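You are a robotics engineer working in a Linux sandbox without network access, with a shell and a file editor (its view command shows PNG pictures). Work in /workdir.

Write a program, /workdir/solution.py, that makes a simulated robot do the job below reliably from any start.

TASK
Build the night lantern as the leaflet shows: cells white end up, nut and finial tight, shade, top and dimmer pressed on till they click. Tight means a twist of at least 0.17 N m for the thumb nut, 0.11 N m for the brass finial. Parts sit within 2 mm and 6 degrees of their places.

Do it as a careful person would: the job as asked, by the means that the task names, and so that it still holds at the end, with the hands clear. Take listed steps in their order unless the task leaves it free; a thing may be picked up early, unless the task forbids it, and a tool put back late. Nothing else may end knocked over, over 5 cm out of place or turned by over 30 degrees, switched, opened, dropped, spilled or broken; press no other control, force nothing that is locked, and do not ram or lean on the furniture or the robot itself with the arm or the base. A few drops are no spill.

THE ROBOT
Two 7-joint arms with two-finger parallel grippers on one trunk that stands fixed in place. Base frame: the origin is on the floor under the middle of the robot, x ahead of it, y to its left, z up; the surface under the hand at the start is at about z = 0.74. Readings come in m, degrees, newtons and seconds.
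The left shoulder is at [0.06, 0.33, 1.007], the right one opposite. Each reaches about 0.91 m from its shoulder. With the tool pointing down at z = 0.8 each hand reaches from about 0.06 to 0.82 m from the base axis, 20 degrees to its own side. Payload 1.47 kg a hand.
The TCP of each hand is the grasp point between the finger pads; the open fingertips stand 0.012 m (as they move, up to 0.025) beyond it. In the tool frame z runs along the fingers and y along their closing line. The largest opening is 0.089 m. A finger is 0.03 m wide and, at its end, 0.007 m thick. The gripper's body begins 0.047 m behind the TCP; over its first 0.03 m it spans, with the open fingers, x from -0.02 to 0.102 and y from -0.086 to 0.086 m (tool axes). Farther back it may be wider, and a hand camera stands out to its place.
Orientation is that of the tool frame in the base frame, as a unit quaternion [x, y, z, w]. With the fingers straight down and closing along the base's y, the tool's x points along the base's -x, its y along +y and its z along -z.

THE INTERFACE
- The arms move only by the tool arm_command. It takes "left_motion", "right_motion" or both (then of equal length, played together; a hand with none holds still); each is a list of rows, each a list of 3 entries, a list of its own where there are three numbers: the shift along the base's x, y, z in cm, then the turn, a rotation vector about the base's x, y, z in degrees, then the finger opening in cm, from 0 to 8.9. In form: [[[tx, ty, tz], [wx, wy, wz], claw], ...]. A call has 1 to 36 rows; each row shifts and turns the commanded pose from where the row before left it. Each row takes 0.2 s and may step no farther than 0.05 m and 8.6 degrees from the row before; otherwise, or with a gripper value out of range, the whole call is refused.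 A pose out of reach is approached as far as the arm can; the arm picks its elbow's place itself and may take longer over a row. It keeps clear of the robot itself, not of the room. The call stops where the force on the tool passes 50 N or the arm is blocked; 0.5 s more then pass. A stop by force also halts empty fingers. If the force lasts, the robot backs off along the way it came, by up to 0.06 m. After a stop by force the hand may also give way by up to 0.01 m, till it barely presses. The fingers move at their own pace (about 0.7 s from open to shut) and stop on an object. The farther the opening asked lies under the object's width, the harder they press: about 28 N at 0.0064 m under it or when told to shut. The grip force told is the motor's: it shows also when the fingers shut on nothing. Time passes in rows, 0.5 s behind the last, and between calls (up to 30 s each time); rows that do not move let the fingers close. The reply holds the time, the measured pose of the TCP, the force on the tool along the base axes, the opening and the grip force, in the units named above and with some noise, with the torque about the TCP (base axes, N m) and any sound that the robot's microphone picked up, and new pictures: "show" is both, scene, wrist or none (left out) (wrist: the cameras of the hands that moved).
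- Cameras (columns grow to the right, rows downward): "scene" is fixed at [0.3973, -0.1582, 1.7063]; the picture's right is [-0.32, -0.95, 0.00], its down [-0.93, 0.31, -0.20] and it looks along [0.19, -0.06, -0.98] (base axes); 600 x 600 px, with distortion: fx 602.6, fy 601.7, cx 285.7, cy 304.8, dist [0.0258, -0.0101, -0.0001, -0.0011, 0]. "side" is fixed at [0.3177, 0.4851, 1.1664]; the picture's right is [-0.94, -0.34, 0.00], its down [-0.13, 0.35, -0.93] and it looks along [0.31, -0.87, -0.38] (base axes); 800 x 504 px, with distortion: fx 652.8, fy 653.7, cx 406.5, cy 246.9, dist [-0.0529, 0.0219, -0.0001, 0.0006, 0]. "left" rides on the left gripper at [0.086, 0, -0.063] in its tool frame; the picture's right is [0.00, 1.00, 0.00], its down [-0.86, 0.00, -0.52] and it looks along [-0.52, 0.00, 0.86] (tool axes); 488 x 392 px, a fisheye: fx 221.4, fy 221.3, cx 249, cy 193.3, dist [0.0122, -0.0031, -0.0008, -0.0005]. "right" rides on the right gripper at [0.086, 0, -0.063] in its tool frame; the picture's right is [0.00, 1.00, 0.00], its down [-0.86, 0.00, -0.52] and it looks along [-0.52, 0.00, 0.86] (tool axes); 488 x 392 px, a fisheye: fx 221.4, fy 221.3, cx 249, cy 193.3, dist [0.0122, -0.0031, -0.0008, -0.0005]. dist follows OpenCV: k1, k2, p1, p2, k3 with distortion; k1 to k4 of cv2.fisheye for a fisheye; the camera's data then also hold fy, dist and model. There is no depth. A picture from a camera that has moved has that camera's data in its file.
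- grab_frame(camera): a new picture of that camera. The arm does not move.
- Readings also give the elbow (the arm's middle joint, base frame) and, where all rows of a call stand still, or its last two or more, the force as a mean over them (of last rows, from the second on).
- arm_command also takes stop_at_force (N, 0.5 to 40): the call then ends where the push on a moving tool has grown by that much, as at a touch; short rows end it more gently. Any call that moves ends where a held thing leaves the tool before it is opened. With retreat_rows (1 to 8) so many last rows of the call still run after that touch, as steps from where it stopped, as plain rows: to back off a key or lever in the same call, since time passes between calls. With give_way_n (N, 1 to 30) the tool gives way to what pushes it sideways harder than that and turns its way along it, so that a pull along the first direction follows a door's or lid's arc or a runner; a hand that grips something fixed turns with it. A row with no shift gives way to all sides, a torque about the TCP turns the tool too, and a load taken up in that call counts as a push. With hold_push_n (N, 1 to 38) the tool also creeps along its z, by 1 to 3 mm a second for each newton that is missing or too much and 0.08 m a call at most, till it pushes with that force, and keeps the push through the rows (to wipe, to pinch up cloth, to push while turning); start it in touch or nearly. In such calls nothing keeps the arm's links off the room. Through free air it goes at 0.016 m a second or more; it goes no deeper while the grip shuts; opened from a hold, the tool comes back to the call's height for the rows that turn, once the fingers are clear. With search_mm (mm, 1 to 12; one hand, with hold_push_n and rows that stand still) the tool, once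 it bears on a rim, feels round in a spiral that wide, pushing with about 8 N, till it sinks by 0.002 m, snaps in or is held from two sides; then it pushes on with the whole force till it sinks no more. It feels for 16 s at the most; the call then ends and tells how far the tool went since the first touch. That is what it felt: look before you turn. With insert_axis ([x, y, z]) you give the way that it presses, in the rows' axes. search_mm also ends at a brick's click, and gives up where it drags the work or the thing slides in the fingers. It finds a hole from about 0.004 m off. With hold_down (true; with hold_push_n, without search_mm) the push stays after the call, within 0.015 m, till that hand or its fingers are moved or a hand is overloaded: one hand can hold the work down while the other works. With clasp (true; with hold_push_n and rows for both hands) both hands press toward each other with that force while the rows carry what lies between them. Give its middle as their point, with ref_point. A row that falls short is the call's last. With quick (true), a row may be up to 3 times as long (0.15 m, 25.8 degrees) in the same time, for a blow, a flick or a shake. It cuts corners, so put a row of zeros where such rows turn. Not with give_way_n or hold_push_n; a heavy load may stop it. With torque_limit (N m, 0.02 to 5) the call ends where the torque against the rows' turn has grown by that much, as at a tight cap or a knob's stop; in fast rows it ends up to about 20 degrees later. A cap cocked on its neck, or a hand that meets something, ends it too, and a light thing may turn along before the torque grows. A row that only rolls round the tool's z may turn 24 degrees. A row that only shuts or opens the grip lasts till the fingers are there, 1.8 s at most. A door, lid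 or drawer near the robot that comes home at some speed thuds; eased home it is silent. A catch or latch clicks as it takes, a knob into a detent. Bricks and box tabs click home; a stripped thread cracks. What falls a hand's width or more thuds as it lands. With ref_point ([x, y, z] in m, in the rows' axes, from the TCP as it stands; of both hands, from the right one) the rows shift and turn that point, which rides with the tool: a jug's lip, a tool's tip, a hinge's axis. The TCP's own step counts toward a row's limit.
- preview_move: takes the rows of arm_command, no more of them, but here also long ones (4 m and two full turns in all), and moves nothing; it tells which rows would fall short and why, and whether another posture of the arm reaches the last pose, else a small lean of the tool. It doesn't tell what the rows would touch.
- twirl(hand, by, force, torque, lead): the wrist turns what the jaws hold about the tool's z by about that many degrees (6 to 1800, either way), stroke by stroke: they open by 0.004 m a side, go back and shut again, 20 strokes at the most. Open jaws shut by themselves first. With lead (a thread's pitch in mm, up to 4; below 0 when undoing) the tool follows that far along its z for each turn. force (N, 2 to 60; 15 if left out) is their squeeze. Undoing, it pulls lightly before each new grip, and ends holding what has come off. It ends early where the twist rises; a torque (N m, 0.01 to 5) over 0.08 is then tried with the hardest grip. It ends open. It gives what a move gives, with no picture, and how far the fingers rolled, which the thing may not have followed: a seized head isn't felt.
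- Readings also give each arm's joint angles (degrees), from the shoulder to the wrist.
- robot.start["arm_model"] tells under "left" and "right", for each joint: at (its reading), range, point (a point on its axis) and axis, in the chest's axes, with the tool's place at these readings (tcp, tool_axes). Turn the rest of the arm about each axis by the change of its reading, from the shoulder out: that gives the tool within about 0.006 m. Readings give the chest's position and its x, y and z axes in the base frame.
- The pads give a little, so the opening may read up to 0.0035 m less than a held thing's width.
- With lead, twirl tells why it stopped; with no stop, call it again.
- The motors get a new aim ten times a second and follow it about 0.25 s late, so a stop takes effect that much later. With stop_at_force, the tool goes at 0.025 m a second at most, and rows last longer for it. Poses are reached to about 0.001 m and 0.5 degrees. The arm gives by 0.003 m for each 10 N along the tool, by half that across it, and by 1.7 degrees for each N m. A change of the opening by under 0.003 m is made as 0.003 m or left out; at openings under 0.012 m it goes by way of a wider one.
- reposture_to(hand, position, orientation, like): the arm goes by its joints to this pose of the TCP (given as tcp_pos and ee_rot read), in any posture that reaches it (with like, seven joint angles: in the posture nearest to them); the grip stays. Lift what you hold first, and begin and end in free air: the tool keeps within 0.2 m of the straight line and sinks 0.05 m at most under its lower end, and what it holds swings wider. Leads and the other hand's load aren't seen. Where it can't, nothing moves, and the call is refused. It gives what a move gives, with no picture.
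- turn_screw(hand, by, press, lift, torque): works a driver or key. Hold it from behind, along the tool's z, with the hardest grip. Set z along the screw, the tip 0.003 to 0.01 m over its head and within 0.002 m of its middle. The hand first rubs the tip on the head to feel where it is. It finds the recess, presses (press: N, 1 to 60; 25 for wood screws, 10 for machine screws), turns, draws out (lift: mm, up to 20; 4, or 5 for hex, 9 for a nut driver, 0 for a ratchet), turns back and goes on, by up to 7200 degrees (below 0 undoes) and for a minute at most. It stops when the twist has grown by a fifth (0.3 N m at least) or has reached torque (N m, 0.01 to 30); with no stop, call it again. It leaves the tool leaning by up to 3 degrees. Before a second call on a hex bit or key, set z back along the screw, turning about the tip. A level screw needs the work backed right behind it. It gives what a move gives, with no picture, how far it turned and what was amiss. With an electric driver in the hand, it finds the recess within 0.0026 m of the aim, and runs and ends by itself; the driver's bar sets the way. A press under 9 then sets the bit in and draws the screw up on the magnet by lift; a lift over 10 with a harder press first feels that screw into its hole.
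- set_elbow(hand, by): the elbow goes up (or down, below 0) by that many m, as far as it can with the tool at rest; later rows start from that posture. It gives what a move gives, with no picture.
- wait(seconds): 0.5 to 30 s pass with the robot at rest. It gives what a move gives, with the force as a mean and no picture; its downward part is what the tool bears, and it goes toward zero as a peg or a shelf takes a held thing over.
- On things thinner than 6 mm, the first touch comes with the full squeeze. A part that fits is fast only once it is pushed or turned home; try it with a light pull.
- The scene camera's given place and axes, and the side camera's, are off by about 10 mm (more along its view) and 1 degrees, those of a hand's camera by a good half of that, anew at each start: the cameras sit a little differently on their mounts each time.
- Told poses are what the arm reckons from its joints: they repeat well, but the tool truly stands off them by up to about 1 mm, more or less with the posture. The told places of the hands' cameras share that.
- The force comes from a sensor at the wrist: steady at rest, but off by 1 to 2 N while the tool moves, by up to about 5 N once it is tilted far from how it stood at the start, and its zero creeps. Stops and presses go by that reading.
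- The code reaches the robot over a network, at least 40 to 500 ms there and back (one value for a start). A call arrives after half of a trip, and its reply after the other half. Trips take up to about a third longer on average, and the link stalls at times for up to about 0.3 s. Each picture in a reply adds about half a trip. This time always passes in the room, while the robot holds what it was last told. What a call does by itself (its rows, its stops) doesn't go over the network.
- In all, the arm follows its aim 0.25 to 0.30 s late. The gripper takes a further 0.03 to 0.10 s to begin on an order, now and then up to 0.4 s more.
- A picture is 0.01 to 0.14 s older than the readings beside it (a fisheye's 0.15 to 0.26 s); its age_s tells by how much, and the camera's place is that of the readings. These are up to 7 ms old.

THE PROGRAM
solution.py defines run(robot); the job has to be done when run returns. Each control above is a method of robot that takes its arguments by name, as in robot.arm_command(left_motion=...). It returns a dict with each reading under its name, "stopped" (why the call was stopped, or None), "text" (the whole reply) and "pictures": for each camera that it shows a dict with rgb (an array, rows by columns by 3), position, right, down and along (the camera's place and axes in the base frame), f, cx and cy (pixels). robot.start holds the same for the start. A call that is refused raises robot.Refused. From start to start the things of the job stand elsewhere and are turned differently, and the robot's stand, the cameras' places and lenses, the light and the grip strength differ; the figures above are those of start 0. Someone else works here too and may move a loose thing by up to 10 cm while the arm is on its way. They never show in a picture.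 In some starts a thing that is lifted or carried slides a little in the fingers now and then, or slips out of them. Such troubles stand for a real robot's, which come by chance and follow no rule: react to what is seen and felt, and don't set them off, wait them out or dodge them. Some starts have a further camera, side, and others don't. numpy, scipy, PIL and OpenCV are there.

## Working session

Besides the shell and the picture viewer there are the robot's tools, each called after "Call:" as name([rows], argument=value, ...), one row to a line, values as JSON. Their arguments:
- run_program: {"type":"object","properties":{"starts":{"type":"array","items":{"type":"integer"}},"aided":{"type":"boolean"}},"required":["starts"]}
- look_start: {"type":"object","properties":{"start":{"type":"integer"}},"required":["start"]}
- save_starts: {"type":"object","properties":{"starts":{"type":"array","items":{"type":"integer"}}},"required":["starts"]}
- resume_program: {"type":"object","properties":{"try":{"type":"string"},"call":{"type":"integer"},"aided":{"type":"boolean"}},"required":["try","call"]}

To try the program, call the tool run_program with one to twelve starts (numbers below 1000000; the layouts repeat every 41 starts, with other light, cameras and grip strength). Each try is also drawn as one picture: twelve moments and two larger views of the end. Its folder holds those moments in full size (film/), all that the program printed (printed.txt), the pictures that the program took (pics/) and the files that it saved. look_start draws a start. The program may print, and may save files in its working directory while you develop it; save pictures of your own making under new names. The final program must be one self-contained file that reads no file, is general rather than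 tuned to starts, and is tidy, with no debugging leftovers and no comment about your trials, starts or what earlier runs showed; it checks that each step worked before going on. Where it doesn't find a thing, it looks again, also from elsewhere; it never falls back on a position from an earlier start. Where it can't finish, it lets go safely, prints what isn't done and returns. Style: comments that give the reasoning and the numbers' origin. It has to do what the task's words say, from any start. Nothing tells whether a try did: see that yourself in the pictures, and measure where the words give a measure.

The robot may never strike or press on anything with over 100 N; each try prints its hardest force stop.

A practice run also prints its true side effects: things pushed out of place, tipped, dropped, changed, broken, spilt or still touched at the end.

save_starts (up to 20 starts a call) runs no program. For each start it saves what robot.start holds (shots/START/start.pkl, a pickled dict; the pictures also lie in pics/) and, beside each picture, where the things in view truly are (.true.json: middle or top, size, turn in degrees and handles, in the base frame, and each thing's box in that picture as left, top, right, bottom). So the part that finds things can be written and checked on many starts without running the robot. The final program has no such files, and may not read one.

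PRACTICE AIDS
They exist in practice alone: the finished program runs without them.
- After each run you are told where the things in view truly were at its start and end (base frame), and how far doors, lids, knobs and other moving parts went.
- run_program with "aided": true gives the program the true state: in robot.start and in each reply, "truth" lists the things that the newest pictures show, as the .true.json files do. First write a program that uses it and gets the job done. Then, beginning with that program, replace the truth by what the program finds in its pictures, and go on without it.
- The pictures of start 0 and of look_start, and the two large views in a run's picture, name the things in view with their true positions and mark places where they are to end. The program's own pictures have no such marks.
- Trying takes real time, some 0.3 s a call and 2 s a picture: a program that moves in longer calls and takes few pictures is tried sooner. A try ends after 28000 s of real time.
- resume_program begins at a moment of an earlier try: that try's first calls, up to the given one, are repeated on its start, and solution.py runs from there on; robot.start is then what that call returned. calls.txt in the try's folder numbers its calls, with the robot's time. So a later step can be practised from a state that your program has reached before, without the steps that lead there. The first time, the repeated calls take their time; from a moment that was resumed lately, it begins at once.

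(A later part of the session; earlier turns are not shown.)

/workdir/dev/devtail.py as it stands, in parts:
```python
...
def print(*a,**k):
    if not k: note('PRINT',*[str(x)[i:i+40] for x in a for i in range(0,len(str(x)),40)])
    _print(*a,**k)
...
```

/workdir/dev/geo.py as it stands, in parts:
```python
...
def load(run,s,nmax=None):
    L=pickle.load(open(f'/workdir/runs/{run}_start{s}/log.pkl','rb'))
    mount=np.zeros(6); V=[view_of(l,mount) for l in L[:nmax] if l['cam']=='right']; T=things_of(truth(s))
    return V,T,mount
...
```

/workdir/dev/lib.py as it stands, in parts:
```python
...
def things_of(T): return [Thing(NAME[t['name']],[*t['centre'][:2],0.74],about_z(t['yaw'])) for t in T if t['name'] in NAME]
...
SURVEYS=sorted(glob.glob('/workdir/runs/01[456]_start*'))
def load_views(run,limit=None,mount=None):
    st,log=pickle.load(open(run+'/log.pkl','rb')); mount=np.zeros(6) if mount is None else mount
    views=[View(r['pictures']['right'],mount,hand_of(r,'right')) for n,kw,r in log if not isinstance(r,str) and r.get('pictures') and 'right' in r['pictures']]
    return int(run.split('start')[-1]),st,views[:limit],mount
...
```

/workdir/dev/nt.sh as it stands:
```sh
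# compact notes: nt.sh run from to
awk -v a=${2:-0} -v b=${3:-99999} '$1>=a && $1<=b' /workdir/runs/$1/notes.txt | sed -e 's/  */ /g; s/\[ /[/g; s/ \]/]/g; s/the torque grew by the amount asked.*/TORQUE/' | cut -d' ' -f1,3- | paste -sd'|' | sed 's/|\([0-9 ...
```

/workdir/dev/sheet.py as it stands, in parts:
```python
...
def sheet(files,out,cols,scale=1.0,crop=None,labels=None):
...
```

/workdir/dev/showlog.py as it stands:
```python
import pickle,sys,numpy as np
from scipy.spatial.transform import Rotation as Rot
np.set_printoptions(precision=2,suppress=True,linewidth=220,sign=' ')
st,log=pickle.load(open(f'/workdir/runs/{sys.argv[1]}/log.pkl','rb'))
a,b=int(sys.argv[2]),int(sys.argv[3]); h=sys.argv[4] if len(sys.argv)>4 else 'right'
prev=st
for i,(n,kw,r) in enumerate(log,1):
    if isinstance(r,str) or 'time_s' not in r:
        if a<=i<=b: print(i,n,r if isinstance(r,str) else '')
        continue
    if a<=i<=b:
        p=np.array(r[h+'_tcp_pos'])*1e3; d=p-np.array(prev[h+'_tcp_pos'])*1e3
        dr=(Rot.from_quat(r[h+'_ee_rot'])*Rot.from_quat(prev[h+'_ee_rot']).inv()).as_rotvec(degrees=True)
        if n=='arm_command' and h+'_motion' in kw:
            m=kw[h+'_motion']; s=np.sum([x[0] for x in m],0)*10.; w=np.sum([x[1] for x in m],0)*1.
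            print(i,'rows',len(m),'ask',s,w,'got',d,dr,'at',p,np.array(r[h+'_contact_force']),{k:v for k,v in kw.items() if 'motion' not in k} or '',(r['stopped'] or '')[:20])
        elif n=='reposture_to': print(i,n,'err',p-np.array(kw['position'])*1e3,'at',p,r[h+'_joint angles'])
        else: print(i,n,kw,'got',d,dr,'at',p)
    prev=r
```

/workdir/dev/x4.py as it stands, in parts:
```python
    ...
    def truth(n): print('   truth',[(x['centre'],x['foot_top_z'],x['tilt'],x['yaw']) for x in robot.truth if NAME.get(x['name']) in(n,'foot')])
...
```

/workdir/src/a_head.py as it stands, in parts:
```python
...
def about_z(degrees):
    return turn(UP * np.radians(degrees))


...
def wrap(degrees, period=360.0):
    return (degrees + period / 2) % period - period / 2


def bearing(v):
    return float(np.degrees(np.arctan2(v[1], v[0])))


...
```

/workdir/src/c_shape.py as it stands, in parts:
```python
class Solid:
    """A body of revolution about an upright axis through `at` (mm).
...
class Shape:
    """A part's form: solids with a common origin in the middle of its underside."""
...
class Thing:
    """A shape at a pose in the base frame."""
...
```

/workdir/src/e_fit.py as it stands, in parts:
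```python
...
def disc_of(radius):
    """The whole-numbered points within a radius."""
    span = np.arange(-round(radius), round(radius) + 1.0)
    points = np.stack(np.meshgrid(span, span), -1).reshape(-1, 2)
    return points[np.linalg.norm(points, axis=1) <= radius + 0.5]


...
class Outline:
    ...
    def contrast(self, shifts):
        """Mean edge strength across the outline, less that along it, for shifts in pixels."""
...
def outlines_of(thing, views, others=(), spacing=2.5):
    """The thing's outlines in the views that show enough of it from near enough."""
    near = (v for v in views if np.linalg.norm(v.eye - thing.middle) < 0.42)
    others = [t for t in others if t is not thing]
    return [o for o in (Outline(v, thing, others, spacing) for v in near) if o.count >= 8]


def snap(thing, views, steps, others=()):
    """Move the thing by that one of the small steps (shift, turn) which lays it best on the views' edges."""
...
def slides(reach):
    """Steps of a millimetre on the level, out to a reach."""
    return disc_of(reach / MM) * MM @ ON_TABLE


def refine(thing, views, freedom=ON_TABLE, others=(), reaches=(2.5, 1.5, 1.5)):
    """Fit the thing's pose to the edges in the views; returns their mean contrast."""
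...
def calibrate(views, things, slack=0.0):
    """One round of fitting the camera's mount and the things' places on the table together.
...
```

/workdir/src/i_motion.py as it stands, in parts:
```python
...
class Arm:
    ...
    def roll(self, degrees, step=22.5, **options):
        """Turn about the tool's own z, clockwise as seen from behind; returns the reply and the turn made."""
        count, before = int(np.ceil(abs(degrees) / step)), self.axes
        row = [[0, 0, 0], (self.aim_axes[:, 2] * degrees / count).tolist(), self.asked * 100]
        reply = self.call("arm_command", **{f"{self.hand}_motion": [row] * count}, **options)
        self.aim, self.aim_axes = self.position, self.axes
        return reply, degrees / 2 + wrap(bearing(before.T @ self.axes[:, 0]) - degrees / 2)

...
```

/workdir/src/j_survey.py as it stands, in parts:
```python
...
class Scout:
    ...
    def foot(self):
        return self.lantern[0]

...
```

```bash
cd /workdir; for r in 017_start2 017_start11; do echo == $r; sh dev/nt.sh $r | sed 's/|[0-9]* sight [^|]*//g; s/|[0-9]* stroke [^|]*//g' | cut -c1-1100; done
```

```text
== 017_start2
25 survey 12 12 [-4.03 2.98 10.05 3.5 11.02 -4.75]
25 MOUNT cell|31 grip cell -150 0 14.4|37 in hand 0.35 [0.28, 0.28]|39 peck 0 0 [0.15 -0.28 -4.58] [-0.3 -0.1 0.1]|40 lowered 1.08 [0.5 -0.1 1.]|43 inspect cell 0.27 0.3 0.74
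43 MOUNT cell|50 grip cell 0 0 14.4|56 in hand 0.53 [0.26, 0.26]|59 peck 0 0 [0.75 -0.52 -4.29] [1.1 -0.3 0.6]|60 lowered -0.5 [0.8 -0.5 0.9]|63 inspect cell 0.11 0.3 0.75
63 MOUNT cell|70 grip cell 120 0 14.1|76 in hand -0.13 [0.2, 0.21]|78 peck 0 0 [0.14 -0.34 -5.41] [-0.2 -0.1 0.3]|79 lowered 0.2 [-0.1 0.1 0.8]|82 inspect cell 0.29 0.24 0.81
82 MOUNT barrel|88 grip barrel -60 15 53.2|91 bare 1117 0|92 in hand 0.6 [0.37, 0.37]|103 grip barrel -60 0 52.8|109 in hand 2.67 [0.2, 0.31]|111 peck 0 0 [0.32 0.59 -4.77] [-0.5 0.1 0.3]|112 lowered -1.27 [-0.4 0.1 0.8]|115 inspect barrel -0.17 0.32 0.79
115 MOUNT dimmer|123 grip dimmer 45 0 16.7|130 in hand -0.48 [0.13, 0.12]|133 peck 0 0 [0.77 -0.3 -0.47] [0. -0.9 3.]|137 peck 0.8 0 [-0.93 -0.1 0.63] [1.2 -0.8 3.6]|141 peck -0.8 0 [0.72 -0.07 -0.36] [-1.3 -0.5 3.4]|145 peck 0 0.8 [-0.07 1.49 1.24] [-2. 0.2 4.]|149 peck 0 -0.8 [0.15 -0.81 -3.89] [1.2 0.2 0.3]|150 press 12 0.94 [-2.4 0.2 12.5] False|151 press 18 -0.16 [-6.3 0.6 17.7] True|154 inspect dimmer 3.89 0.15 0.42
154 MOUNT collar|163 grip collar 0 35 60.0|166 bare 1313 0|167 in hand -1.18 [0.38, 0.38]|180 grip collar 0 0 59.7|183 guide [0.25 0.49] [0.25 0.49] 0.35|186 in hand -1.06 [0.3, 0.3]|188 peck 0 0 [0.38 0.24 -5.2] [-0.4 0.1 -0.4]|189 lowered -0.6 [-0.4 0.2 -0.5]|192 inspect collar -1.55 0.33 0.25
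192 MOUNT plate|199 grip plate 0 0 52.8|204 in hand -0.83 [0.29, 0.29]|206 peck 0 0 [-0.08 -0.65 -5.1] [-0.4 0.3 -0.2]|207 lowered -0.3 [-0.4 0.1 0.2]|210 inspect plate 0.36 0.34 0.67
210 MOUNT nut|217 grip nut 0 0 23.2|222 in hand -0.6 [0.22, 0.22]|225 peck 0 0 [0.46 -0.96 -4.3] [-2.8 -1.9 3.3]|226 pull False 82.7 [-0.6 -2.5 -1.1]|230 peck 0.8 0 [0.23 1.44 -0.4] [-1.6 0.2 3.4]|231 pull False 87.4 [-0.4 0.1 -0.3]|235 peck -0.8 0 [-0.67 -0.66 -0.3] [-1.7 0.1 3.5]|236 pull False 87.5 [-0.5 0.1 -0.2]|240 peck 0 0.8 [0.33 -0.56 -0.4] [-1.7 0.2 3.4]|241 pull False 87.7 [-0.6 0.2 -0.4]|245 peck 0 -0.8 [-0.37 0.54 -0.5] [-1.5 0. 3.5]|246 pull False 87.4 [-0.4 0. -0.3]|250 peck 1.3 0.7 [1.83 -0.76 -0.2] [-1.7 0.2 3.5]|251 pull False 87.6 [-0.5 0.1 -0.4]|255 peck -1.3 -0.7 [-1.54 1.51 -1.1] [-1.7 0.6 3.1]|256 pull False 86.7 [-0.4 0.1 -0.2]|260 peck 1.3 -0.7 [1.53 0.74 -0.4] [-1.6 0.3 3.4]|261 pull False 87.3 [-0.4 0.2 -0.4]|265 peck -1.3 0.7 [-1.27 -1.06 -0.3] [-1.7 0.2 3.4]|266 pull False 87.4 [-0.4 0.1 -0.3]|266 PRINT nut: it does not go in|267 pull False 90.7 [-0.4 0.2 -0.3]|271 bare 421 0|272 in hand -0.85 [0.27, 0.27]|283 on lantern nut [0.34 0.47 5.77] 1.0 0.09 0.02
283 MOUNT nut|289 grip nut 105 0 23.2|295 in hand 1.81 [0.23, 0.22]|298 peck 0 0 [0.87 -0.15 -3.31] [1.2 0. 4.5]|299 pull True 83.69 [0.6 0. 0.8]|305 grip nut 128 0 23.2|311 grip nut 128 0 23.2|317 grip nut 128 0 23.2|323 grip nut 127 0 23.2|329 grip nut 128 0 23.2|335 grip nut 127 0 23.2|341 grip nut 136 0 23.2|342 tighten 58.92 75.6 [-0.01, -0.01, -0.13] stopped in row 22 (right hand): the torq|345 inspect nut 1.22 0.27 0.99
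345 MOUNT filter|352 grip filter 75 0 37.2|356 guide [1.07 -0.6] [1.07 -0.6] 0.38|359 in hand 0.04 [0.27, 0.27]|361 peck 0 0 [-0.16 -0.26 -5.3] [0.2 0.1 0.4]|362 lowered -0.3 [-0.6 0.3 3.5]|365 inspect filter 0.27 0.38 0.94
365 MOUNT shade|372 grip shade 45 15 48.6|375 bare 1125 0|376 in hand -0.84 [0.33, 0.33]|387 grip shade 45 0 48.6|390 guide [0.03 -0.02] [1.07 -0.68] 0.42|393 in hand -0.55 [0.36, 0.36]|395 peck 0 0 [-0.28 0.04 -4.] [-0.4 0. 1.2]|396 press 12 0.8 [-2.6 0. 10.8] False|397 press 18 0.4 [-4.4 0.5 17.4] False|398 press 24 -2.0 [-10.1 0.9 22.6] True|401 inspect shade 0.26 0.42 0.61
401 MOUNT top|408 grip top 0 0 49.8|412 guide [0.36 -0.45] [1.52 -0.95] 0.5|414 in hand -0.67 [0.3, 0.3]|416 peck 0 0 [0.39 -0.42 -4.5] [-0.3 0.2 0.1]|417 press 12 0.7 [-2.8 0.5 11.8] False|418 press 18 -0.0 [-8. 1. 17.5] True|421 inspect top 0.73 0.38 0.68
421 MOUNT finial|428 grip finial 0 0 24.7|431 guide [-0.14 -0.17] [1.39 -1.12] 0.44|433 in hand 5.18 [-0.01, 0.26]|436 peck 0 0 [0.16 0.25 -0.78] [-0.6 0.1 2.9]|437 pull False 148.22 [0.2 0. -1.4]|441 peck 0.8 0 [0.2 -0.03 -0.48] [-3.8 0.4 2.7]|442 pull True 148.52 [-1.6 0.1 -0.1]|448 grip finial 135 0 24.7|454 grip finial 135 0 24.7|460 grip finial 135 0 24.7|466 grip finial 135 0 24.7|472 grip finial 135 0 24.7|478 grip finial 135 0 24.7|484 grip finial 135 0 24.7|490 grip finial 148 0 24.7|491 tighten 37.37 139.9 [-0.06, -0.02, -0.08] stopped in row 14 (right hand): the torq|494 inspect finial -0.29 0.24 0.85|494 PRINT to do []
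== 017_start11
26 survey 12 12 [-0.2 1.35 1.14 -4.51 -0.41 9.72]
26 MOUNT cell|32 grip cell -150 0 14.4|38 in hand 0.51 [0.31, 0.31]|40 peck 0 0 [-0. -0.15 -5.1] [-0.2 -0.2 0.]|41 lowered 0.4 [-0.1 -0.1 0.7]|44 inspect cell -0.43 0.29 0.58
44 MOUNT cell|51 grip cell 15 0 14.4|58 in hand -0.52 [0.23, 0.23]|60 peck 0 0 [-0.22 -0.09 -4.81] [-0.2 -0.6 -0.4]|61 lowered -0.11 [-0.3 -0.2 0.8]|64 inspect cell -0.5 0.35 0.59
64 MOUNT cell|72 grip cell 135 0 14.4|78 in hand -0.46 [0.25, 0.25]|80 peck 0 0 [0.09 -0.12 -5.39] [-0.4 -0.1 0.1]|81 lowered 0.11 [-0.4 -0.4 0.3]|84 inspect cell 0.19 0.26 0.79
84 MOUNT barrel|90 grip barrel -105 0 53.2|96 in hand 0.54 [0.31, 0.31]|98 peck 0 0 [-0.29 0.33 -5.4] [-0.3 -0.6 0.1]|99 lowered 0.1 [-0.1 0. 0.5]|102 inspect barrel -0.78 0.33 0.79
102 MOUNT dimmer|109 grip dimmer -60 0 16.7|117 in hand 0.5 [0.13, 0.12]|120 peck 0 0 [0.6 0.08 0.19] [0.2 -0.4 3.5]|124 peck 0.8 0 [-1.2 -0.26 1.69] [-1.7 -0.5 4.4]|128 peck -0.8 0 [1. 0.08 -1.91] [1.1 0. 0.4]|132 peck 0 0.8 [-0.13 0.83 1.] [1. -1.6 3.6]|136 peck 0 -0.8 [0.51 -0.65 0.71] [2.5 0.5 3.1]|140 peck 1.3 0.7 [-1.73 0.26 1.62] [-1.9 -0.8 4.2]|144 peck -1.3 -0.7 [1.01 -0.25 -4.29] [-0.2 -0.3 0.1]|145 press 12 1.32 [-4.4 -0.3 11.3] False|146 press 18 0.02 [-7.4 -0.6 16.9] True|149 inspect dimmer 1.71 0.27 0.38
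149 MOUNT collar|156 grip collar 135 0 58.9|161 guide [-0.32 0.15] [-0.32 0.15] 0.32|164 in hand 5.27 [0.1, 0.36]|164 PRINT collar: it has slid in the fingers|165 pull False 85.62 [-0.2 -0.5 -0.6]|169 bare 1313 0|170 in hand 0.01 [0.35, 0.35]|179 guide [-0.03 -0.12] [-0.35 0.03] 0.32|183 on lantern collar [5.42 -0.87 -5.85] 9.25 0.22 0.0
183 MOUNT collar|189 grip collar -75 0 60.0|192 guide [0.04 -0.36] [-0.3 -0.32] 0.37|195 in hand 0.18 [0.38, 0.38]|197 peck 0 0 [0.37 0.5 -5.1] [-0.3 -0.5 -0.1]|198 lowered 0.3 [-0.3 -0.3 -0.3]|201 inspect collar 0.83 0.27 0.3
201 MOUNT plate|208 grip plate -135 0 53.2|213 in hand -0.81 [0.29, 0.3]|215 peck 0 0 [0.11 -0.38 -5.2] [0.1 -0.3 -0.3]|216 lowered 0.0 [-0.3 -0.3 0.8]|219 inspect plate 0.89 0.36 0.31
219 MOUNT nut|226 grip nut -135 0 24.3|231 in hand -0.4 [0.24, 0.24]|234 peck 0 0 [0.29 -0.55 -3.9] [-2.1 -1. 3.4]|235 pull False 83.1 [0.6 -0.4 -1.9]|239 peck 0.8 0 [-0.9 0.08 -0.4] [-2.1 -1.2 3.3]|240 pull False 87.9 [-0.3 -0.6 -0.1]|244 peck -0.8 0 [0.6 0.18 0.8] [-1.6 -0.6 3.7]|245 pull False 88.5 [-0.2 -0.2 0.]|249 peck 0 0.8 [-0.2 1.08 0.6] [-1.5 -0.6 3.5]|250 pull False 88.3 [-0.4 -0.4 -0.4]|254 peck 0 -0.8 [-0.3 -0.72 0.2] [-2.1 -0.4 3.3]|255 pull False 87.7 [-0.7 -0.4 0.1]|259 peck 1.3 0.7 [-1.76 -0.44 -3.3] [-4.5 -2.4 3.6]|260 pull False 83.7 [-2.2 -1.9 1.1]|264 peck -1.3 -0.7 [2.18 0.74 0.6] [-1.7 -0.4 3.6]|265 pull False 88.6 [-0.3 -0.2 -0.6]|269 peck 1.3 -0.7 [0.2 -1.92 0.7] [-1.1 -0.4 3.5]|270 pull False 88.3 [-0.2 -0.2 -0.4]|274 peck -1.3 0.7 [-0.4 1.88 0.6] [-1.6 -0.5 3.3]|275 pull False 88.3 [-0.4 -0.3 -0.3]|275 PRINT nut: it does not go in|276 pull False 91.7 [-0.1 0. -0.3]|279 bare 421 0|280 in hand 0.27 [0.24, 0.24]|291 on lantern nut [2.04 -0.03 6.83] 2.68 0.07 0.06
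291 MOUNT nut|297 grip nut -45 0 23.2|302 in hand 0.18 [0.29, 0.29]|305 peck 0 0 [-0.61 -0.34 -4.2] [-4.1 -2. 3.7]|306 pull False 82.8 [-1.8 -2.1 -1.5]|310 peck 0.8 0 [1.15 0.04 -0.2] [-1.5 -0.2 3.7]|311 pull False 88.5 [0. -0.3 -0.1]|315 peck -0.8 0 [-0.15 -0.16 -0.1] [-1.4 -0.3 3.7]|316 pull False 87.5 [-0.3 -0.2 -0.4]|320 peck 0 0.8 [-0.55 -0.26 -0.1] [-1.3 -0.4 4.]|321 pull False 88.3 [0. -0.4 -0.1]|325 peck 0 -0.8 [0.15 0.94 0.] [-1.3 -0.2 3.8]|326 pull False 87.4 [0.1 -0.3 -0.4]|330 peck 1.3 0.7 [0.75 -1.96 0.1] [-1.2 -0.4 3.5]|331 pull False 87.7 [0.2 -0.1 -0.4]|335 peck -1.3 -0.7 [-0.35 1.94 0.1] [-1.5 -0.2 3.8]|336 pull False 88.1 [0.1 -0.1 -0.2]|340 peck 1.3 -0.7 [1.45 -0.96 0.2] [-1.3 -0.1 3.4]|341 pull False 87.7 [-0.2 -0.2 -0.5]|345 peck -1.3 0.7 [-1.95 0.74 -0.7] [-1.7 -0.3 3.3]|346 pull False 86.7 [-0.2 -0.1 -0.4]|346 PRINT nut: it does not go in|347 pull False 89.5 [-0.2 -0.4 -0.7]|351 bare 421 0|352 in hand 0.18 [0.31, 0.32]|363 on lantern nut [3.96 1.15 -0.44] 5.36 0.11 0.06
363 MOUNT nut|369 grip nut 60 0 24.7|375 in hand -0.16 [0.31, 0.31]|378 peck 0 0 [0. -0.37 -3.9] [-2.9 -1. 4.7]|379 pull True 83.2 [-0.2 -0.4 0.1]|385 grip nut 150 0 24.3|391 grip nut 150 0 24.3|397 grip nut 150 0 24.3|403 grip nut 150 0 24.3|409 grip nut 150 0 23.9|415 grip nut 150 0 23.2|421 grip nut 150 0 23.2|427 grip nut 154 0 23.2|428 tighten 59.5 75.9 [0.05, 0.0, -0.09] stopped in row 21 (right hand): the torq|431 inspect nut -0.25 0.27 0.98
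431 MOUNT filter|438 grip filter 90 0 37.6|441 guide [0.59 0.27] [0.59 0.27] 0.38|444 in hand 0.21 [0.31, 0.31]|446 peck 0 0 [-0.21 0.05 -4.6] [0.2 -0.3 0.8]|447 lowered 0.4 [-0.1 -0.3 0.4]|450 inspect filter -0.56 0.34 0.92
450 MOUNT shade|457 grip shade 90 0 49.0|460 guide [0.13 -0.09] [0.71 0.22] 0.42|463 in hand -0.19 [0.39, 0.39]|465 peck 0 0 [-0.37 -0.1 -4.1] [-0.5 -0.5 1.8]|466 press 12 0.7 [-4.5 -0.7 11.7] False|467 press 18 0.4 [-7.2 -0.9 17.2] False|468 press 24 -2.0 [-9.8 -1.4 22.4] True|471 inspect shade 0.2 0.4 0.55
471 MOUNT top|478 grip top 180 0 49.0|480 PRINT top: the top slipped out of the fingers|483 guide [-0.09 0.14] [0.63 0.34] 0.47|487 on lantern top [1. -0.02 4.03] 3.07 0.23 0.23|504 survey 2 2 [-0.2 1.35 1.14 -4.51 -0.41 9.72]
504 MOUNT top|512 grip top 165 0 50.2|515 guide [0.15 -0.06] [0.75 0.33] 0.46|517 in hand -0.06 [0.24, 0.24]|519 peck 0 0 [0.21 -0.33 -4.7] [-0.3 -0.3 0.8]|520 press 12 -0.1 [-5.8 -1.9 12.1] True|523 inspect top 0.83 0.37 0.82
523 MOUNT finial|530 grip finial -150 15 24.7|533 bare 437 0|534 in hand 0.06 [0.22, 0.22]|545 grip finial -150 0 24.7|548 guide [0.29 -0.24] [1.04 0.09] 0.38|550 in hand -0.28 [0.25, 0.25]|553 peck 0 0 [1.05 -0.21 -1.8] [3.2 -1. 2.6]|554 pull True 147.2 [2.2 -0.9 -0.4]|559 grip finial 165 0 24.7|565 grip finial 165 0 24.7|571 grip finial 165 0 24.7|577 grip finial 165 0 24.7|583 grip finial 165 0 24.7|589 grip finial 165 0 24.3|595 grip finial 165 0 24.7|601 grip finial 134 0 24.3|602 tighten 17.44 140.7 [0.08, 0.0, -0.06] stopped in row 7 (right hand): the torqu|605 inspect finial 1.51 0.2 0.8|605 PRINT to do []
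```

```bash
cd /workdir; python3 dev/showlog.py 017_start2 223 232 | cut -c1-200;  python3 dev/showlog.py 017_start2 296 306 | cut -c1-200; python3 dev/showlog.py 017_start11 232 240 | cut -c1-200; python3 dev/showlog.py 017_start11 256 264 | cut -c1-200; python3 dev/showlog.py 017_start2 434 444 | cut -c1-200; sh dev/nt.sh 017_start2 267 345; python3 - <<'E'
import pickle
st,log=pickle.load(open('runs/017_start2/log.pkl','rb'))
for i in list(range(224,229))+list(range(297,301))+[342,491]:
    t=log[i-1][2]['text'].split('\n'); print(i,[l for l in t if not l.startswith(('left_','right_','chest','time'))], log[i-1][2]['right_moment'])
E
```

```text
223 rows 1 ask [ -0.55   0.   -16.  ] [ 0.  0.  0.] got [ -0.5  -1.  -16.5] [ 0.    0.11  0.  ] at [ 676.8 -233.8  863.4] [-0.4  0.  -0.2] {'stop_at_force': 3} 
224 rows 10 ask [ 0.  0. -9.] [ 0.  0.  0.] got [ 0.4 -0.5 -7.9] [ 0.11 -0.11 -0.  ] at [ 677.2 -234.3  855.5] [-0.3 -0.5  0. ] {'stop_at_force': 2.5} stopped in row 10 (r
225 rows 3 ask [ 0.  0.  0.] [ 0.  0.  0.] got [ 0.   0.1  0. ] [-0.11  0.11  0.  ] at [ 677.2 -234.2  855.5] [-2.8 -1.9  3.3] {'hold_push_n': 3} 
226 rows 5 ask [ 0.  0.  3.] [ 0.  0.  0.] got [ 0.  0.  0.] [ 0.  0.  0.] at [ 677.2 -234.2  855.5] [-0.6 -2.5 -1.1] {'stop_at_force': 3} 
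227 rows 1 ask [ 0.   0.   7.3] [ 0.  0.  0.] got [-1.   1.5  7.5] [ 0.    0.    0.11] at [ 676.2 -232.7  863. ] [-0.5  0.1 -1.3]  
228 rows 1 ask [ 0.34  0.96 -3.  ] [ 0.  0.  0.] got [ 0.5  0.8 -2.9] [-0.   -0.11 -0.11] at [ 676.7 -231.9  860.1] [-0.5  0.1 -0.2]  
229 rows 9 ask [ 0.  0. -8.] [ 0.  0.  0.] got [ 0.1  0.1 -0.7] [ 0.  0.  0.] at [ 676.8 -231.8  859.4] [-0.3  0.1  0.4] {'stop_at_force': 2.5} stopped in row 5 (ri
230 rows 3 ask [ 0.  0.  0.] [ 0.  0.  0.] got [ 0.1  0.   0. ] [ 0.  0.  0.] at [ 676.9 -231.8  859.4] [-1.6  0.2  3.4] {'hold_push_n': 3} 
231 rows 5 ask [ 0.  0.  3.] [ 0.  0.  0.] got [-0.1  0.2  0.8] [ 0.    0.11  0.  ] at [ 676.8 -231.6  860.2] [-0.4  0.1 -0.3] {'stop_at_force': 3} 
232 rows 1 ask [ 0.   0.   2.6] [ 0.  0.  0.] got [-0.2 -0.2  3.4] [-0.   -0.11  0.  ] at [ 676.6 -231.8  863.6] [-0.5  0.1 -0.3]  
296 rows 1 ask [  0.03  -0.12 -14.21] [ 0.  0.  0.] got [  0.3  -0.1 -13.9] [ 0.  0.  0.] at [ 673.4 -230.1  866. ] [-0.3  0.1 -0.2] {'stop_at_force': 3} 
297 rows 10 ask [ 0.  0. -9.] [ 0.  0.  0.] got [ 0.6 -0.3 -7.4] [ 0.02 -0.16  0.  ] at [ 674.  -230.4  858.6] [ 1.3  0.  -0.3] {'stop_at_force': 2.5} stopped in row 9 (ri
298 rows 3 ask [ 0.  0.  0.] [ 0.  0.  0.] got [ 0.  0.  0.] [ 0.  0.  0.] at [ 674.  -230.4  858.6] [ 1.2  0.   4.5] {'hold_push_n': 3} 
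299 rows 5 ask [ 0.  0.  3.] [ 0.  0.  0.] got [ 0.  0.  0.] [-0.02  0.16 -0.  ] at [ 674.  -230.4  858.6] [ 0.6  0.   0.8] {'stop_at_force': 3} stopped in row 5 (ri
300 rows 13 ask [ 0.  0.  0.] [   0.93   -0.71 -292.5 ] got [-0.6 -0.4 -0.9] [-0.4   0.22 67.82] at [ 673.4 -230.8  857.7] [-1.7 -0.9  3.4] {'hold_push_n': 4, 'torque_limit': 0.1} 
301 rows 1 ask [ 0.  0.  0.] [ 0.  0.  0.] got [-0.2  0.2 -2.7] [ 0.   -0.   -0.46] at [ 673.2 -230.6  855. ] [-0.4  0.1  0.1]  
302 rows 1 ask [ 0.01  0.38  0.1 ] [ 0.47  0.2   0.  ] got [ 0.2  0.8  0. ] [ 0.72  0.53 -0.  ] at [ 673.4 -229.8  855. ] [-0.3  0.   0. ]  
303 rows 14 ask [ 0.  0.  0.] [  0.  -0. 315.] got [ 0.1 -0.1  0.3] [  0.    -0.   -44.68] at [ 673.5 -229.9  855.3] [-0.2  0.   0.2]  
304 rows 1 ask [-0.29 -0.32 -0.2 ] [-0.41 -0.05  0.  ] got [-0.5 -0.4  0. ] [-0.62  0.05 -0.1 ] at [ 673.  -230.3  855.3] [ 0.   0.   0.2]  
305 rows 1 ask [ 0.  0.  0.] [ 0.  0.  0.] got [ 0.3  0.3  0.2] [ 0.1  -0.05  0.  ] at [ 673.3 -230.   855.5] [ 0.7  0.5  0.1]  
306 rows 14 ask [ 0.  0.  0.] [  -0.    0. -315.] got [-0.9 -1.9 -1.1] [-0.15 -0.01 44.9 ] at [ 672.4 -231.9  854.4] [-2.1 -1.5  3.1] {'hold_push_n': 4, 'torque_limit': 0.1} 
232 rows 1 ask [  0.19   0.19 -16.02] [ 0.  0.  0.] got [  0.    0.4 -16.1] [ 0.  0.  0.] at [ 603.8 -106.8  863.9] [-0.5 -0.3 -0.2] {'stop_at_force': 3} 
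233 rows 10 ask [ 0.  0. -9.] [ 0.  0.  0.] got [ 0.5 -0.6 -7.9] [ 0.  0.  0.] at [ 604.3 -107.4  856. ] [-0.1 -1.1 -1. ] {'stop_at_force': 2.5} stopped in row 10 (r
234 rows 3 ask [ 0.  0.  0.] [ 0.  0.  0.] got [ 0.  0.  0.] [-0.06 -0.15 -0.15] at [ 604.3 -107.4  856. ] [-2.1 -1.   3.4] {'hold_push_n': 3} 
235 rows 5 ask [ 0.  0.  3.] [ 0.  0.  0.] got [-0.1  0.   0. ] [ 0.  0.  0.] at [ 604.2 -107.4  856. ] [ 0.6 -0.4 -1.9] {'stop_at_force': 3} 
236 rows 1 ask [ 0.   0.   6.9] [ 0.  0.  0.] got [-0.1  0.6  7.8] [ 0.21  0.09  0.15] at [ 604.1 -106.8  863.8] [-0.2 -0.3 -0.4]  
237 rows 1 ask [-0.85 -0.01 -3.  ] [ 0.  0.  0.] got [-0.6  0.6 -3.4] [-0.04  0.11  0.  ] at [ 603.5 -106.2  860.4] [-0.5 -0.4 -0.1]  
238 rows 9 ask [ 0.  0. -8.] [ 0.  0.  0.] got [ 0.  -0.2 -0.5] [-0.11 -0.04 -0.15] at [ 603.5 -106.4  859.9] [-0.6 -0.7  0. ] {'stop_at_force': 2.5} stopped in row 3 (ri
239 rows 3 ask [ 0.  0.  0.] [ 0.  0.  0.] got [-0.3 -0.4 -0.4] [ 0.  0.  0.] at [ 603.2 -106.8  859.5] [-2.1 -1.2  3.3] {'hold_push_n': 3} 
240 rows 5 ask [ 0.  0.  3.] [ 0.  0.  0.] got [-0.3 -0.2  1.3] [ 0.  0.  0.] at [ 602.9 -107.   860.8] [-0.3 -0.6 -0.1] {'stop_at_force': 3} 
256 rows 1 ask [ 0.   0.   2.3] [ 0.  0.  0.] got [-0.9  0.5  2.2] [ 0.   -0.   -0.04] at [ 603.6 -107.6  862.8] [-0.5 -0.4 -0.5]  
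257 rows 1 ask [-1.12  0.29 -2.5 ] [ 0.  0.  0.] got [-0.7  0.9 -2.6] [-0.    0.    0.04] at [ 602.9 -106.7  860.2] [-0.1 -0.2  0. ]  
258 rows 9 ask [ 0.  0. -8.] [ 0.  0.  0.] got [-0.6 -0.7 -3.6] [-0.04  0.11 -0.15] at [ 602.3 -107.4  856.6] [-1.4 -1.1 -0.3] {'stop_at_force': 2.5} stopped in row 6 (ri
259 rows 3 ask [ 0.  0.  0.] [ 0.  0.  0.] got [ 0.1  0.1  0. ] [ 0.  0.  0.] at [ 602.4 -107.3  856.6] [-4.5 -2.4  3.6] {'hold_push_n': 3} 
260 rows 5 ask [ 0.  0.  3.] [ 0.  0.  0.] got [ 0.  0.  0.] [ 0.  0.  0.] at [ 602.4 -107.3  856.6] [-2.2 -1.9  1.1] {'stop_at_force': 3} 
261 rows 1 ask [ 0.   0.   6.3] [ 0.  0.  0.] got [ 1.1  0.3  6.9] [ 0.04 -0.11  0.15] at [ 603.5 -107.   863.5] [-0.1  0.1 -0.7]  
262 rows 1 ask [ 3.17  0.87 -3.01] [ 0.  0.  0.] got [ 2.7  0.9 -2.9] [ 0.  0.  0.] at [ 606.2 -106.1  860.6] [-0.2  0.   0.6]  
263 rows 9 ask [ 0.  0. -8.] [ 0.  0.  0.] got [ 0.  -0.1  0. ] [ 0.11  0.04 -0.04] at [ 606.2 -106.2  860.6] [-0.3 -0.3  0.3] {'stop_at_force': 2.5} stopped in row 3 (ri
264 rows 3 ask [ 0.  0.  0.] [ 0.  0.  0.] got [ 0.1  0.  -0.1] [ 0.  0.  0.] at [ 606.3 -106.2  860.5] [-1.7 -0.4  3.6] {'hold_push_n': 3} 
434 rows 1 ask [ -0.3    0.   -10.85] [ 0.  0.  0.] got [ -0.4  -0.2 -10.9] [-0.    0.11  0.  ] at [ 675.2 -231.8  936.6] [-0.3  0.   0.3] {'stop_at_force': 3} 
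435 rows 10 ask [ 0.  0. -9.] [ 0.  0.  0.] got [-0.5  0.2 -4.8] [ 0.11  0.    0.  ] at [ 674.7 -231.6  931.8] [-0.6  0.2  0.6] {'stop_at_force': 2.5} stopped in row 7 (ri
436 rows 3 ask [ 0.  0.  0.] [ 0.  0.  0.] got [ 0.  0.  0.] [ 0.   -0.11 -0.  ] at [ 674.7 -231.6  931.8] [-0.6  0.1  2.9] {'hold_push_n': 3} 
437 rows 5 ask [ 0.  0.  3.] [ 0.  0.  0.] got [-0.1  0.   0. ] [ 0.  0.  0.] at [ 674.6 -231.6  931.8] [ 0.2  0.  -1.4] {'stop_at_force': 3} 
438 rows 1 ask [ 0.    0.    3.78] [ 0.  0.  0.] got [ 0.2 -0.7  5.3] [-0.34  0.23 -0.23] at [ 674.8 -232.3  937.1] [-0.2 -0.2  0.2]  
439 rows 1 ask [ 0.64 -0.24 -3.  ] [ 0.  0.  0.] got [ 1.2  0.3 -2.9] [ 0.  0.  0.] at [ 676.  -232.   934.2] [-0.1 -0.1  0. ]  
440 rows 9 ask [ 0.  0. -8.] [ 0.  0.  0.] got [-1.1  0.3 -2.1] [ 0.11  0.11  0.  ] at [ 674.9 -231.7  932.1] [-3.1  0.2  1.6] {'stop_at_force': 2.5} stopped in row 4 (ri
441 rows 3 ask [ 0.  0.  0.] [ 0.  0.  0.] got [ 0.1  0.   0. ] [ 0.  0.  0.] at [ 675.  -231.7  932.1] [-3.8  0.4  2.7] {'hold_push_n': 3} 
442 rows 5 ask [ 0.  0.  3.] [ 0.  0.  0.] got [-0.2  0.   0. ] [ 0.   -0.11  0.  ] at [ 674.8 -231.7  932.1] [-1.6  0.1 -0.1] {'stop_at_force': 3} stopped in row 5 (ri
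443 rows 8 ask [ 0.  0.  0.] [   0.    0. -180.] got [ 0.3 -0.1 -0.5] [ -0.36  -0.18 179.54] at [ 675.1 -231.8  931.6] [-1.1  0.5  3.2] {'hold_push_n': 4, 'torque_limit': 0.1} 
444 rows 1 ask [ 0.  0.  0.] [ 0.  0.  0.] got [ 0.3 -0.4 -2.2] [-0.   -0.    0.57] at [ 675.4 -232.2  929.4] [-0.2  0.   0.6]  
267 pull False 90.7 [-0.4 0.2 -0.3]|271 bare 421 0|272 in hand -0.85 [0.27, 0.27]|279 sight foot [-2.93 2.56] 0.35|283 on lantern nut [0.34 0.47 5.77] 1.0 0.09 0.02
283 MOUNT nut|286 sight nut [-0.85 0.58] 0.37|289 grip nut 105 0 23.2|293 sight foot [-1.07 0.46] 0.42|295 in hand 1.81 [0.23, 0.22]|298 peck 0 0 [0.87 -0.15 -3.31] [1.2 0. 4.5]|299 pull True 83.69 [0.6 0. 0.8]|300 stroke 292.18 292.18 82.79 [-0.09, 0.03, 0.01] None|305 grip nut 128 0 23.2|306 stroke 315.1 607.28 81.09 [-0.06, -0.01, 0.02] None|311 grip nut 128 0 23.2|312 stroke 315.22 922.5 80.21 [-0.16, 0.06, 0.01] None|317 grip nut 128 0 23.2|318 stroke 315.1 1237.6 79.64 [-0.15, 0.06, 0.02] None|323 grip nut 127 0 23.2|324 stroke 315.23 1552.83 78.96 [0.01, 0.03, 0.01] None|329 grip nut 128 0 23.2|330 stroke 314.99 1867.82 77.59 [-0.17, 0.1, 0.01] None|335 grip nut 127 0 23.2|336 stroke 305.57 2173.39 76.72 [0.05, -0.02, 0.01] stopped in row 14 (right hand): the torq|341 grip nut 136 0 23.2|342 tighten 58.92 75.6 [-0.01, -0.01, -0.13] stopped in row 22 (right hand): the torq|345 inspect nut 1.22 0.27 0.99
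345 MOUNT filter
224 ["right joints allow a turn about the tool's z of: [200.0, -170.0]", "stopped in row 10 (right hand): the force on the tool changed by as much as was asked; the commanded pose now lies on the row's line, as far along as the tool got"] [0.01, -0.09, -0.02]
225 ["right joints allow a turn about the tool's z of: [200.0, -170.0]"] [0.0, -0.03, 0.0]
226 ["right joints allow a turn about the tool's z of: [200.0, -170.0]"] [0.02, -0.11, 0.0]
227 ["right joints allow a turn about the tool's z of: [200.0, -170.0]"] [-0.02, -0.08, 0.0]
228 ["right joints allow a turn about the tool's z of: [200.0, -170.0]"] [-0.03, -0.07, 0.0]
297 ["right joints allow a turn about the tool's z of: [300.0, -60.0]", "stopped in row 9 (right hand): the force on the tool changed by as much as was asked; the commanded pose now lies on the row's line, as far along as the tool got"] [-0.02, -0.08, -0.01]
298 ["right joints allow a turn about the tool's z of: [300.0, -60.0]"] [-0.04, 0.01, -0.01]
299 ["right joints allow a turn about the tool's z of: [300.0, -60.0]", "stopped in row 5 (right hand): the force on the tool changed by as much as was asked; the commanded pose now lies on the row's line, as far along as the tool got"] [-0.02, -0.07, -0.01]
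300 ["right joints allow a turn about the tool's z of: [10.0, -350.0]"] [-0.09, 0.03, 0.01]
342 ["right joints allow a turn about the tool's z of: [270.0, -90.0]", 'stopped in row 22 (right hand): the torque grew by the amount asked; the commanded pose is now the measured one'] [-0.01, -0.01, -0.13]
491 ["right joints allow a turn about the tool's z of: [310.0, -60.0]", 'stopped in row 14 (right hand): the torque grew by the amount asked; the commanded pose is now the measured one'] [-0.06, -0.02, -0.08]
```

```bash
cd /workdir; export OMP_NUM_THREADS=1 OPENBLAS_NUM_THREADS=1; python3 dev/showlog.py 017_start11 477 481 | cut -c1-200;  python3 dev/showlog.py 017_start2 397 400 | cut -c1-200; python3 - <<'E'
import pickle
st,log=pickle.load(open('runs/017_start11/log.pkl','rb'))
for i in (478,479,480):
    t=log[i-1][2]['text'].split('\n'); print(i,[l for l in t if not l.startswith(('left_','right_','chest'))], log[i-1][2]['right_gripper_width'])
E
cat > /tmp/yaw2.py <<'E'
import sys; sys.path.insert(0,'/workdir/dev')
from lib import *
import time
PINS=Shape(Solid([(0,0),(2.4,0,0),(2.4,6.5),(0,6.5)]))
SOCK=Shape(Solid([(7.75,0,0),(7.8,0,0),(7.8,0.1,0),(7.75,0.1)]))
def scan(foot,views,shape,at,z,step):
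    out=[]
    for a in np.arange(0,360,step):
        t=Thing('x',foot.position+about_z(a)@at*MM+UP*z*MM,shape=shape)
        out.append(sum(o.contrast(disc_of(1.5)).max() for o in outlines_of(t,views,[foot] if z<30 else [])))
    return np.array(out)
def test(s,views,foot,true):
    t0=time.time()
    snap(foot,views,slides(3*MM)); refine(foot,views)
    p=scan(foot,views,PINS,PIN,16,2); k=p.argmax(); a=np.arange(0,360,2)
    so=scan(foot,views,SOCK,SOCKETS[0],35.2,2); so=(so+np.roll(so,60)+np.roll(so,120))/3
    tot=p+so; j=tot.argmax()
    print(s,'pin',round(wrap(a[k]-true),1),round(p[k],2),round(p[np.abs(wrap(a-a[k]))>14].max(),2),'sock',round(wrap(a[so.argmax()]-true,120),1),round(so.max(),2),round(so.min(),2),'tot',round(wrap(a[j]-true),1),round(tot[j]-tot[np.abs(wrap(a-a[j]))>14].max(),2),round(time.time()-t0,1),flush=True)
for run in SURVEYS+sorted(glob.glob('/workdir/runs/017_*')):
    s,st,views,mount=load_views(run,20); T=things_of(truth(s)); foot=[t for t in T if t.name=='foot'][0]; true=bearing(foot.rotation[:,0]); foot.shape=PLAIN_FOOT
    marks=[t for t in T if t.name in('foot','barrel','filter')]
    for slack in(0.02,0.008,0): calibrate(views[:8],marks,slack)
    test(s,views[8:11],foot,true)
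    if run.endswith('017_start6'):
        f=Thing('foot',[0.6306+0.0,-0.413,0.74],shape=PLAIN_FOOT); snap(f,views[14:17],slides(25*MM)); print(f.position); test('6b',views[14:17],f,180)
E
python3 /tmp/yaw2.py
```

```text
477 rows 2 ask [  0.   0. -75.] [ 0.  0.  0.] got [ -0.3   0.3 -75.2] [ 0.    0.11  0.  ] at [ 457.  -349.4  769.4] [-0.2 -0.3 -0.4] {'stop_at_force': 4} 
478 rows 1 ask [ 0.  0.  0.] [ 0.  0.  0.] got [-0.1 -0.2  0. ] [-0.11  0.   -0.  ] at [ 456.9 -349.6  769.4] [-0.5 -0.3 -0.4]  
479 rows 2 ask [  0.     0.    75.27] [ 0.  0.  0.] got [ 0.3 -0.2 75. ] [ 0.  0.  0.] at [ 457.2 -349.8  844.4] [-0.1 -0.4 -0.4]  
480 reposture_to err [ 0.6   1.42  0.92] at [ 533.1 -199.6  884. ] [-92.6, -48.2, 93.7, 115.7, 51.7, 70.4, 150.1]
481 rows 1 ask [ 0.  0.  0.] [ 0.  0.  0.] got [-0.1 -0.2  0. ] [ 0.  0.  0.] at [ 533.  -199.8  884. ] [-0.3  0.1  0. ]  
397 rows 6 ask [ 0.  0.  0.] [ 0.  0.  0.] got [ 0.5  0.3 -0.4] [ 0.04 -0.11  0.11] at [ 675.8 -231.4  876.5] [-4.4  0.5 17.4] {'hold_push_n': 18} 
398 rows 6 ask [ 0.  0.  0.] [ 0.  0.  0.] got [-0.5  0.  -2.4] [-0.04  0.11 -0.26] at [ 675.3 -231.4  874.1] [-10.1   0.9  22.6] {'hold_push_n': 24} 
399 rows 1 ask [ 0.  0.  0.] [ 0.  0.  0.] got [-0.1  0.  -0.1] [ 0.  0.  0.] at [ 675.2 -231.4  874. ] [-0.2  0.   0.5]  
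400 rows 1 ask [  0.     0.    36.67] [ 0.  0.  0.] got [-0.4 -0.5 22.5] [ 0.06  0.15  0.  ] at [ 674.8 -231.9  896.5] [-0.1 -0.2  0.6]  
478 ['time_s: 740.1', "right joints allow a turn about the tool's z of: [50.0, -340.0]"] 0.049
479 ['time_s: 741.1', "right joints allow a turn about the tool's z of: [40.0, -350.0]"] 0.049
480 ['time_s: 743.1', 'heard: thud', 'stopped (right hand): the held thing left the tool; the commanded pose is now the measured one'] 0.0
17 pin 84.0 0 0 sock -36.0 0.0 0.0 tot 84.0 0.0 0.0
2 pin 92.0 0 0 sock -28.0 0.0 0.0 tot 92.0 0.0 0.0
6 pin 136.0 0 0 sock 16.0 0.0 0.0 tot 136.0 0.0 0.0
8 pin -171.0 0 0 sock -51.0 0.0 0.0 tot -171.0 0.0 0.0
13 pin -99.0 0 0 sock 21.0 0.0 0.0 tot -99.0 0.0 0.0
14 pin 94.0 0 0 sock -26.0 0.0 0.0 tot 94.0 0.0 0.0
20 pin 93.0 0 0 sock -27.0 0.0 0.0 tot 93.0 0.0 0.0
24 pin -173.0 0 0 sock -53.0 0.0 0.0 tot -173.0 0.0 0.0
25 pin 83.0 0 0 sock -37.0 0.0 0.0 tot 83.0 0.0 0.0
27 pin -33.0 0 0 sock -33.0 0.0 0.0 tot -33.0 0.0 0.0
28 pin -108.0 0 0 sock 12.0 0.0 0.0 tot -108.0 0.0 0.0
11 pin 0.0 0.71 0.4 sock 2.0 1.13 0.04 tot 0.0 0.35 1.3
16 pin -1.0 0.71 0.36 sock 1.0 1.21 0.01 tot -1.0 0.38 2.0
11 pin 0.0 0.71 0.42 sock 2.0 1.16 0.02 tot 0.0 0.29 1.5
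17 pin 0.0 0.65 0.28 sock 0.0 1.05 0.05 tot 0.0 0.5 1.6
2 pin 0.0 0.76 0.47 sock 0.0 1.07 -0.03 tot 0.0 0.41 1.5
6 pin 2.0 0.81 0.47 sock 2.0 1.05 -0.0 tot 2.0 0.49 1.4
[ 0.63 -0.41  0.74]
6b pin 0.0 0.77 0.46 sock 0.0 1.05 0.03 tot 0.0 0.55 1.4
```

```bash
cd /workdir; sh dev/nt.sh 017_start11 471 523; python3 dev/showlog.py 017_start11 505 512 | cut -c1-200; python3 - <<'E'
import sys; sys.path.insert(0,'dev')
from lib import *
ims=[];lab=[]
st,log=pickle.load(open(f'runs/017_start11/log.pkl','rb'))
for i,(n,kw,r) in enumerate(log,1):
    if 472<i<512 and not isinstance(r,str) and r.get('pictures'):
        im=r['pictures']['right']['rgb'][:,:,::-1]
        ims.append(((im/255.)**0.6*255).astype(np.uint8)); lab.append(str(i))
sheet(ims[:4]+ims[5:10:2]+ims[-1:],'view/a.png',4,0.75,labels=lab[:4]+lab[5:10:2]+lab[-1:])
E
```

```text
471 inspect shade 0.2 0.4 0.55
471 MOUNT top|475 sight top [-0.01 0.48] 0.51|478 grip top 180 0 49.0|480 PRINT top: the top slipped out of the fingers|483 sight foot [-0.33 -0.28] 0.44|483 guide [-0.09 0.14] [0.63 0.34] 0.47|487 on lantern top [1. -0.02 4.03] 3.07 0.23 0.23|504 survey 2 2 [-0.2 1.35 1.14 -4.51 -0.41 9.72]
504 MOUNT top|509 sight top [0.01 0.12] 0.51|512 grip top 165 0 50.2|515 sight foot [-0.76 -0.15] 0.47|515 guide [0.15 -0.06] [0.75 0.33] 0.46|517 in hand -0.06 [0.24, 0.24]|519 peck 0 0 [0.21 -0.33 -4.7] [-0.3 -0.3 0.8]|520 press 12 -0.1 [-5.8 -1.9 12.1] True|523 inspect top 0.83 0.37 0.82
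523 MOUNT finial
505 rows 1 ask [ 0.  0.  0.] [ 0.  0.  0.] got [ 0.  -0.1  0. ] [ 0.  0.  0.] at [511.5 -16.7 906.7] [-0.2 -0.4 -0.8]  
506 reposture_to err [ 0.15 -0.29 -0.13] at [479.7  -0.4 933. ] [-78.4, -47.3, 95.6, 102.0, 48.4, 77.9, -116.8]
507 reposture_to err [ 0.28 -0.39  0.12] at [ 547.7 -176.   912.3] [-94.5, -44.0, 95.9, 109.6, 46.9, 72.0, -133.7]
508 reposture_to err [ 0.16 -0.48 -0.07] at [ 651.  -377.5  835.4] [-135.9, -56.9, 111.2, 92.1, 55.6, 71.3, 159.1]
509 rows 1 ask [ 0.  0.  0.] [ 0.  0.  0.] got [-0.1  0.1  0.1] [ 0.   -0.    0.11] at [ 650.9 -377.4  835.5] [-0.1 -0.3  0. ] {'show': 'wrist'} 
510 reposture_to err [ 0.12 -0.36  0.23] at [ 567.9 -355.   844.4] [-116.4, -50.9, 100.8, 114.0, 56.0, 66.6, 155.4]
511 rows 2 ask [  0.   0. -75.] [ 0.  0.  0.] got [ -0.7   0.1 -75.5] [ 0.27  0.31  0.  ] at [ 567.2 -354.9  768.9] [-0.1 -0.1 -0.2] {'stop_at_force': 4} 
512 rows 1 ask [ 0.  0.  0.] [ 0.  0.  0.] got [-0.1  0.1  0.2] [ 0.  0.  0.] at [ 567.1 -354.8  769.1] [-0.1 -0.2 -0.1]  
```

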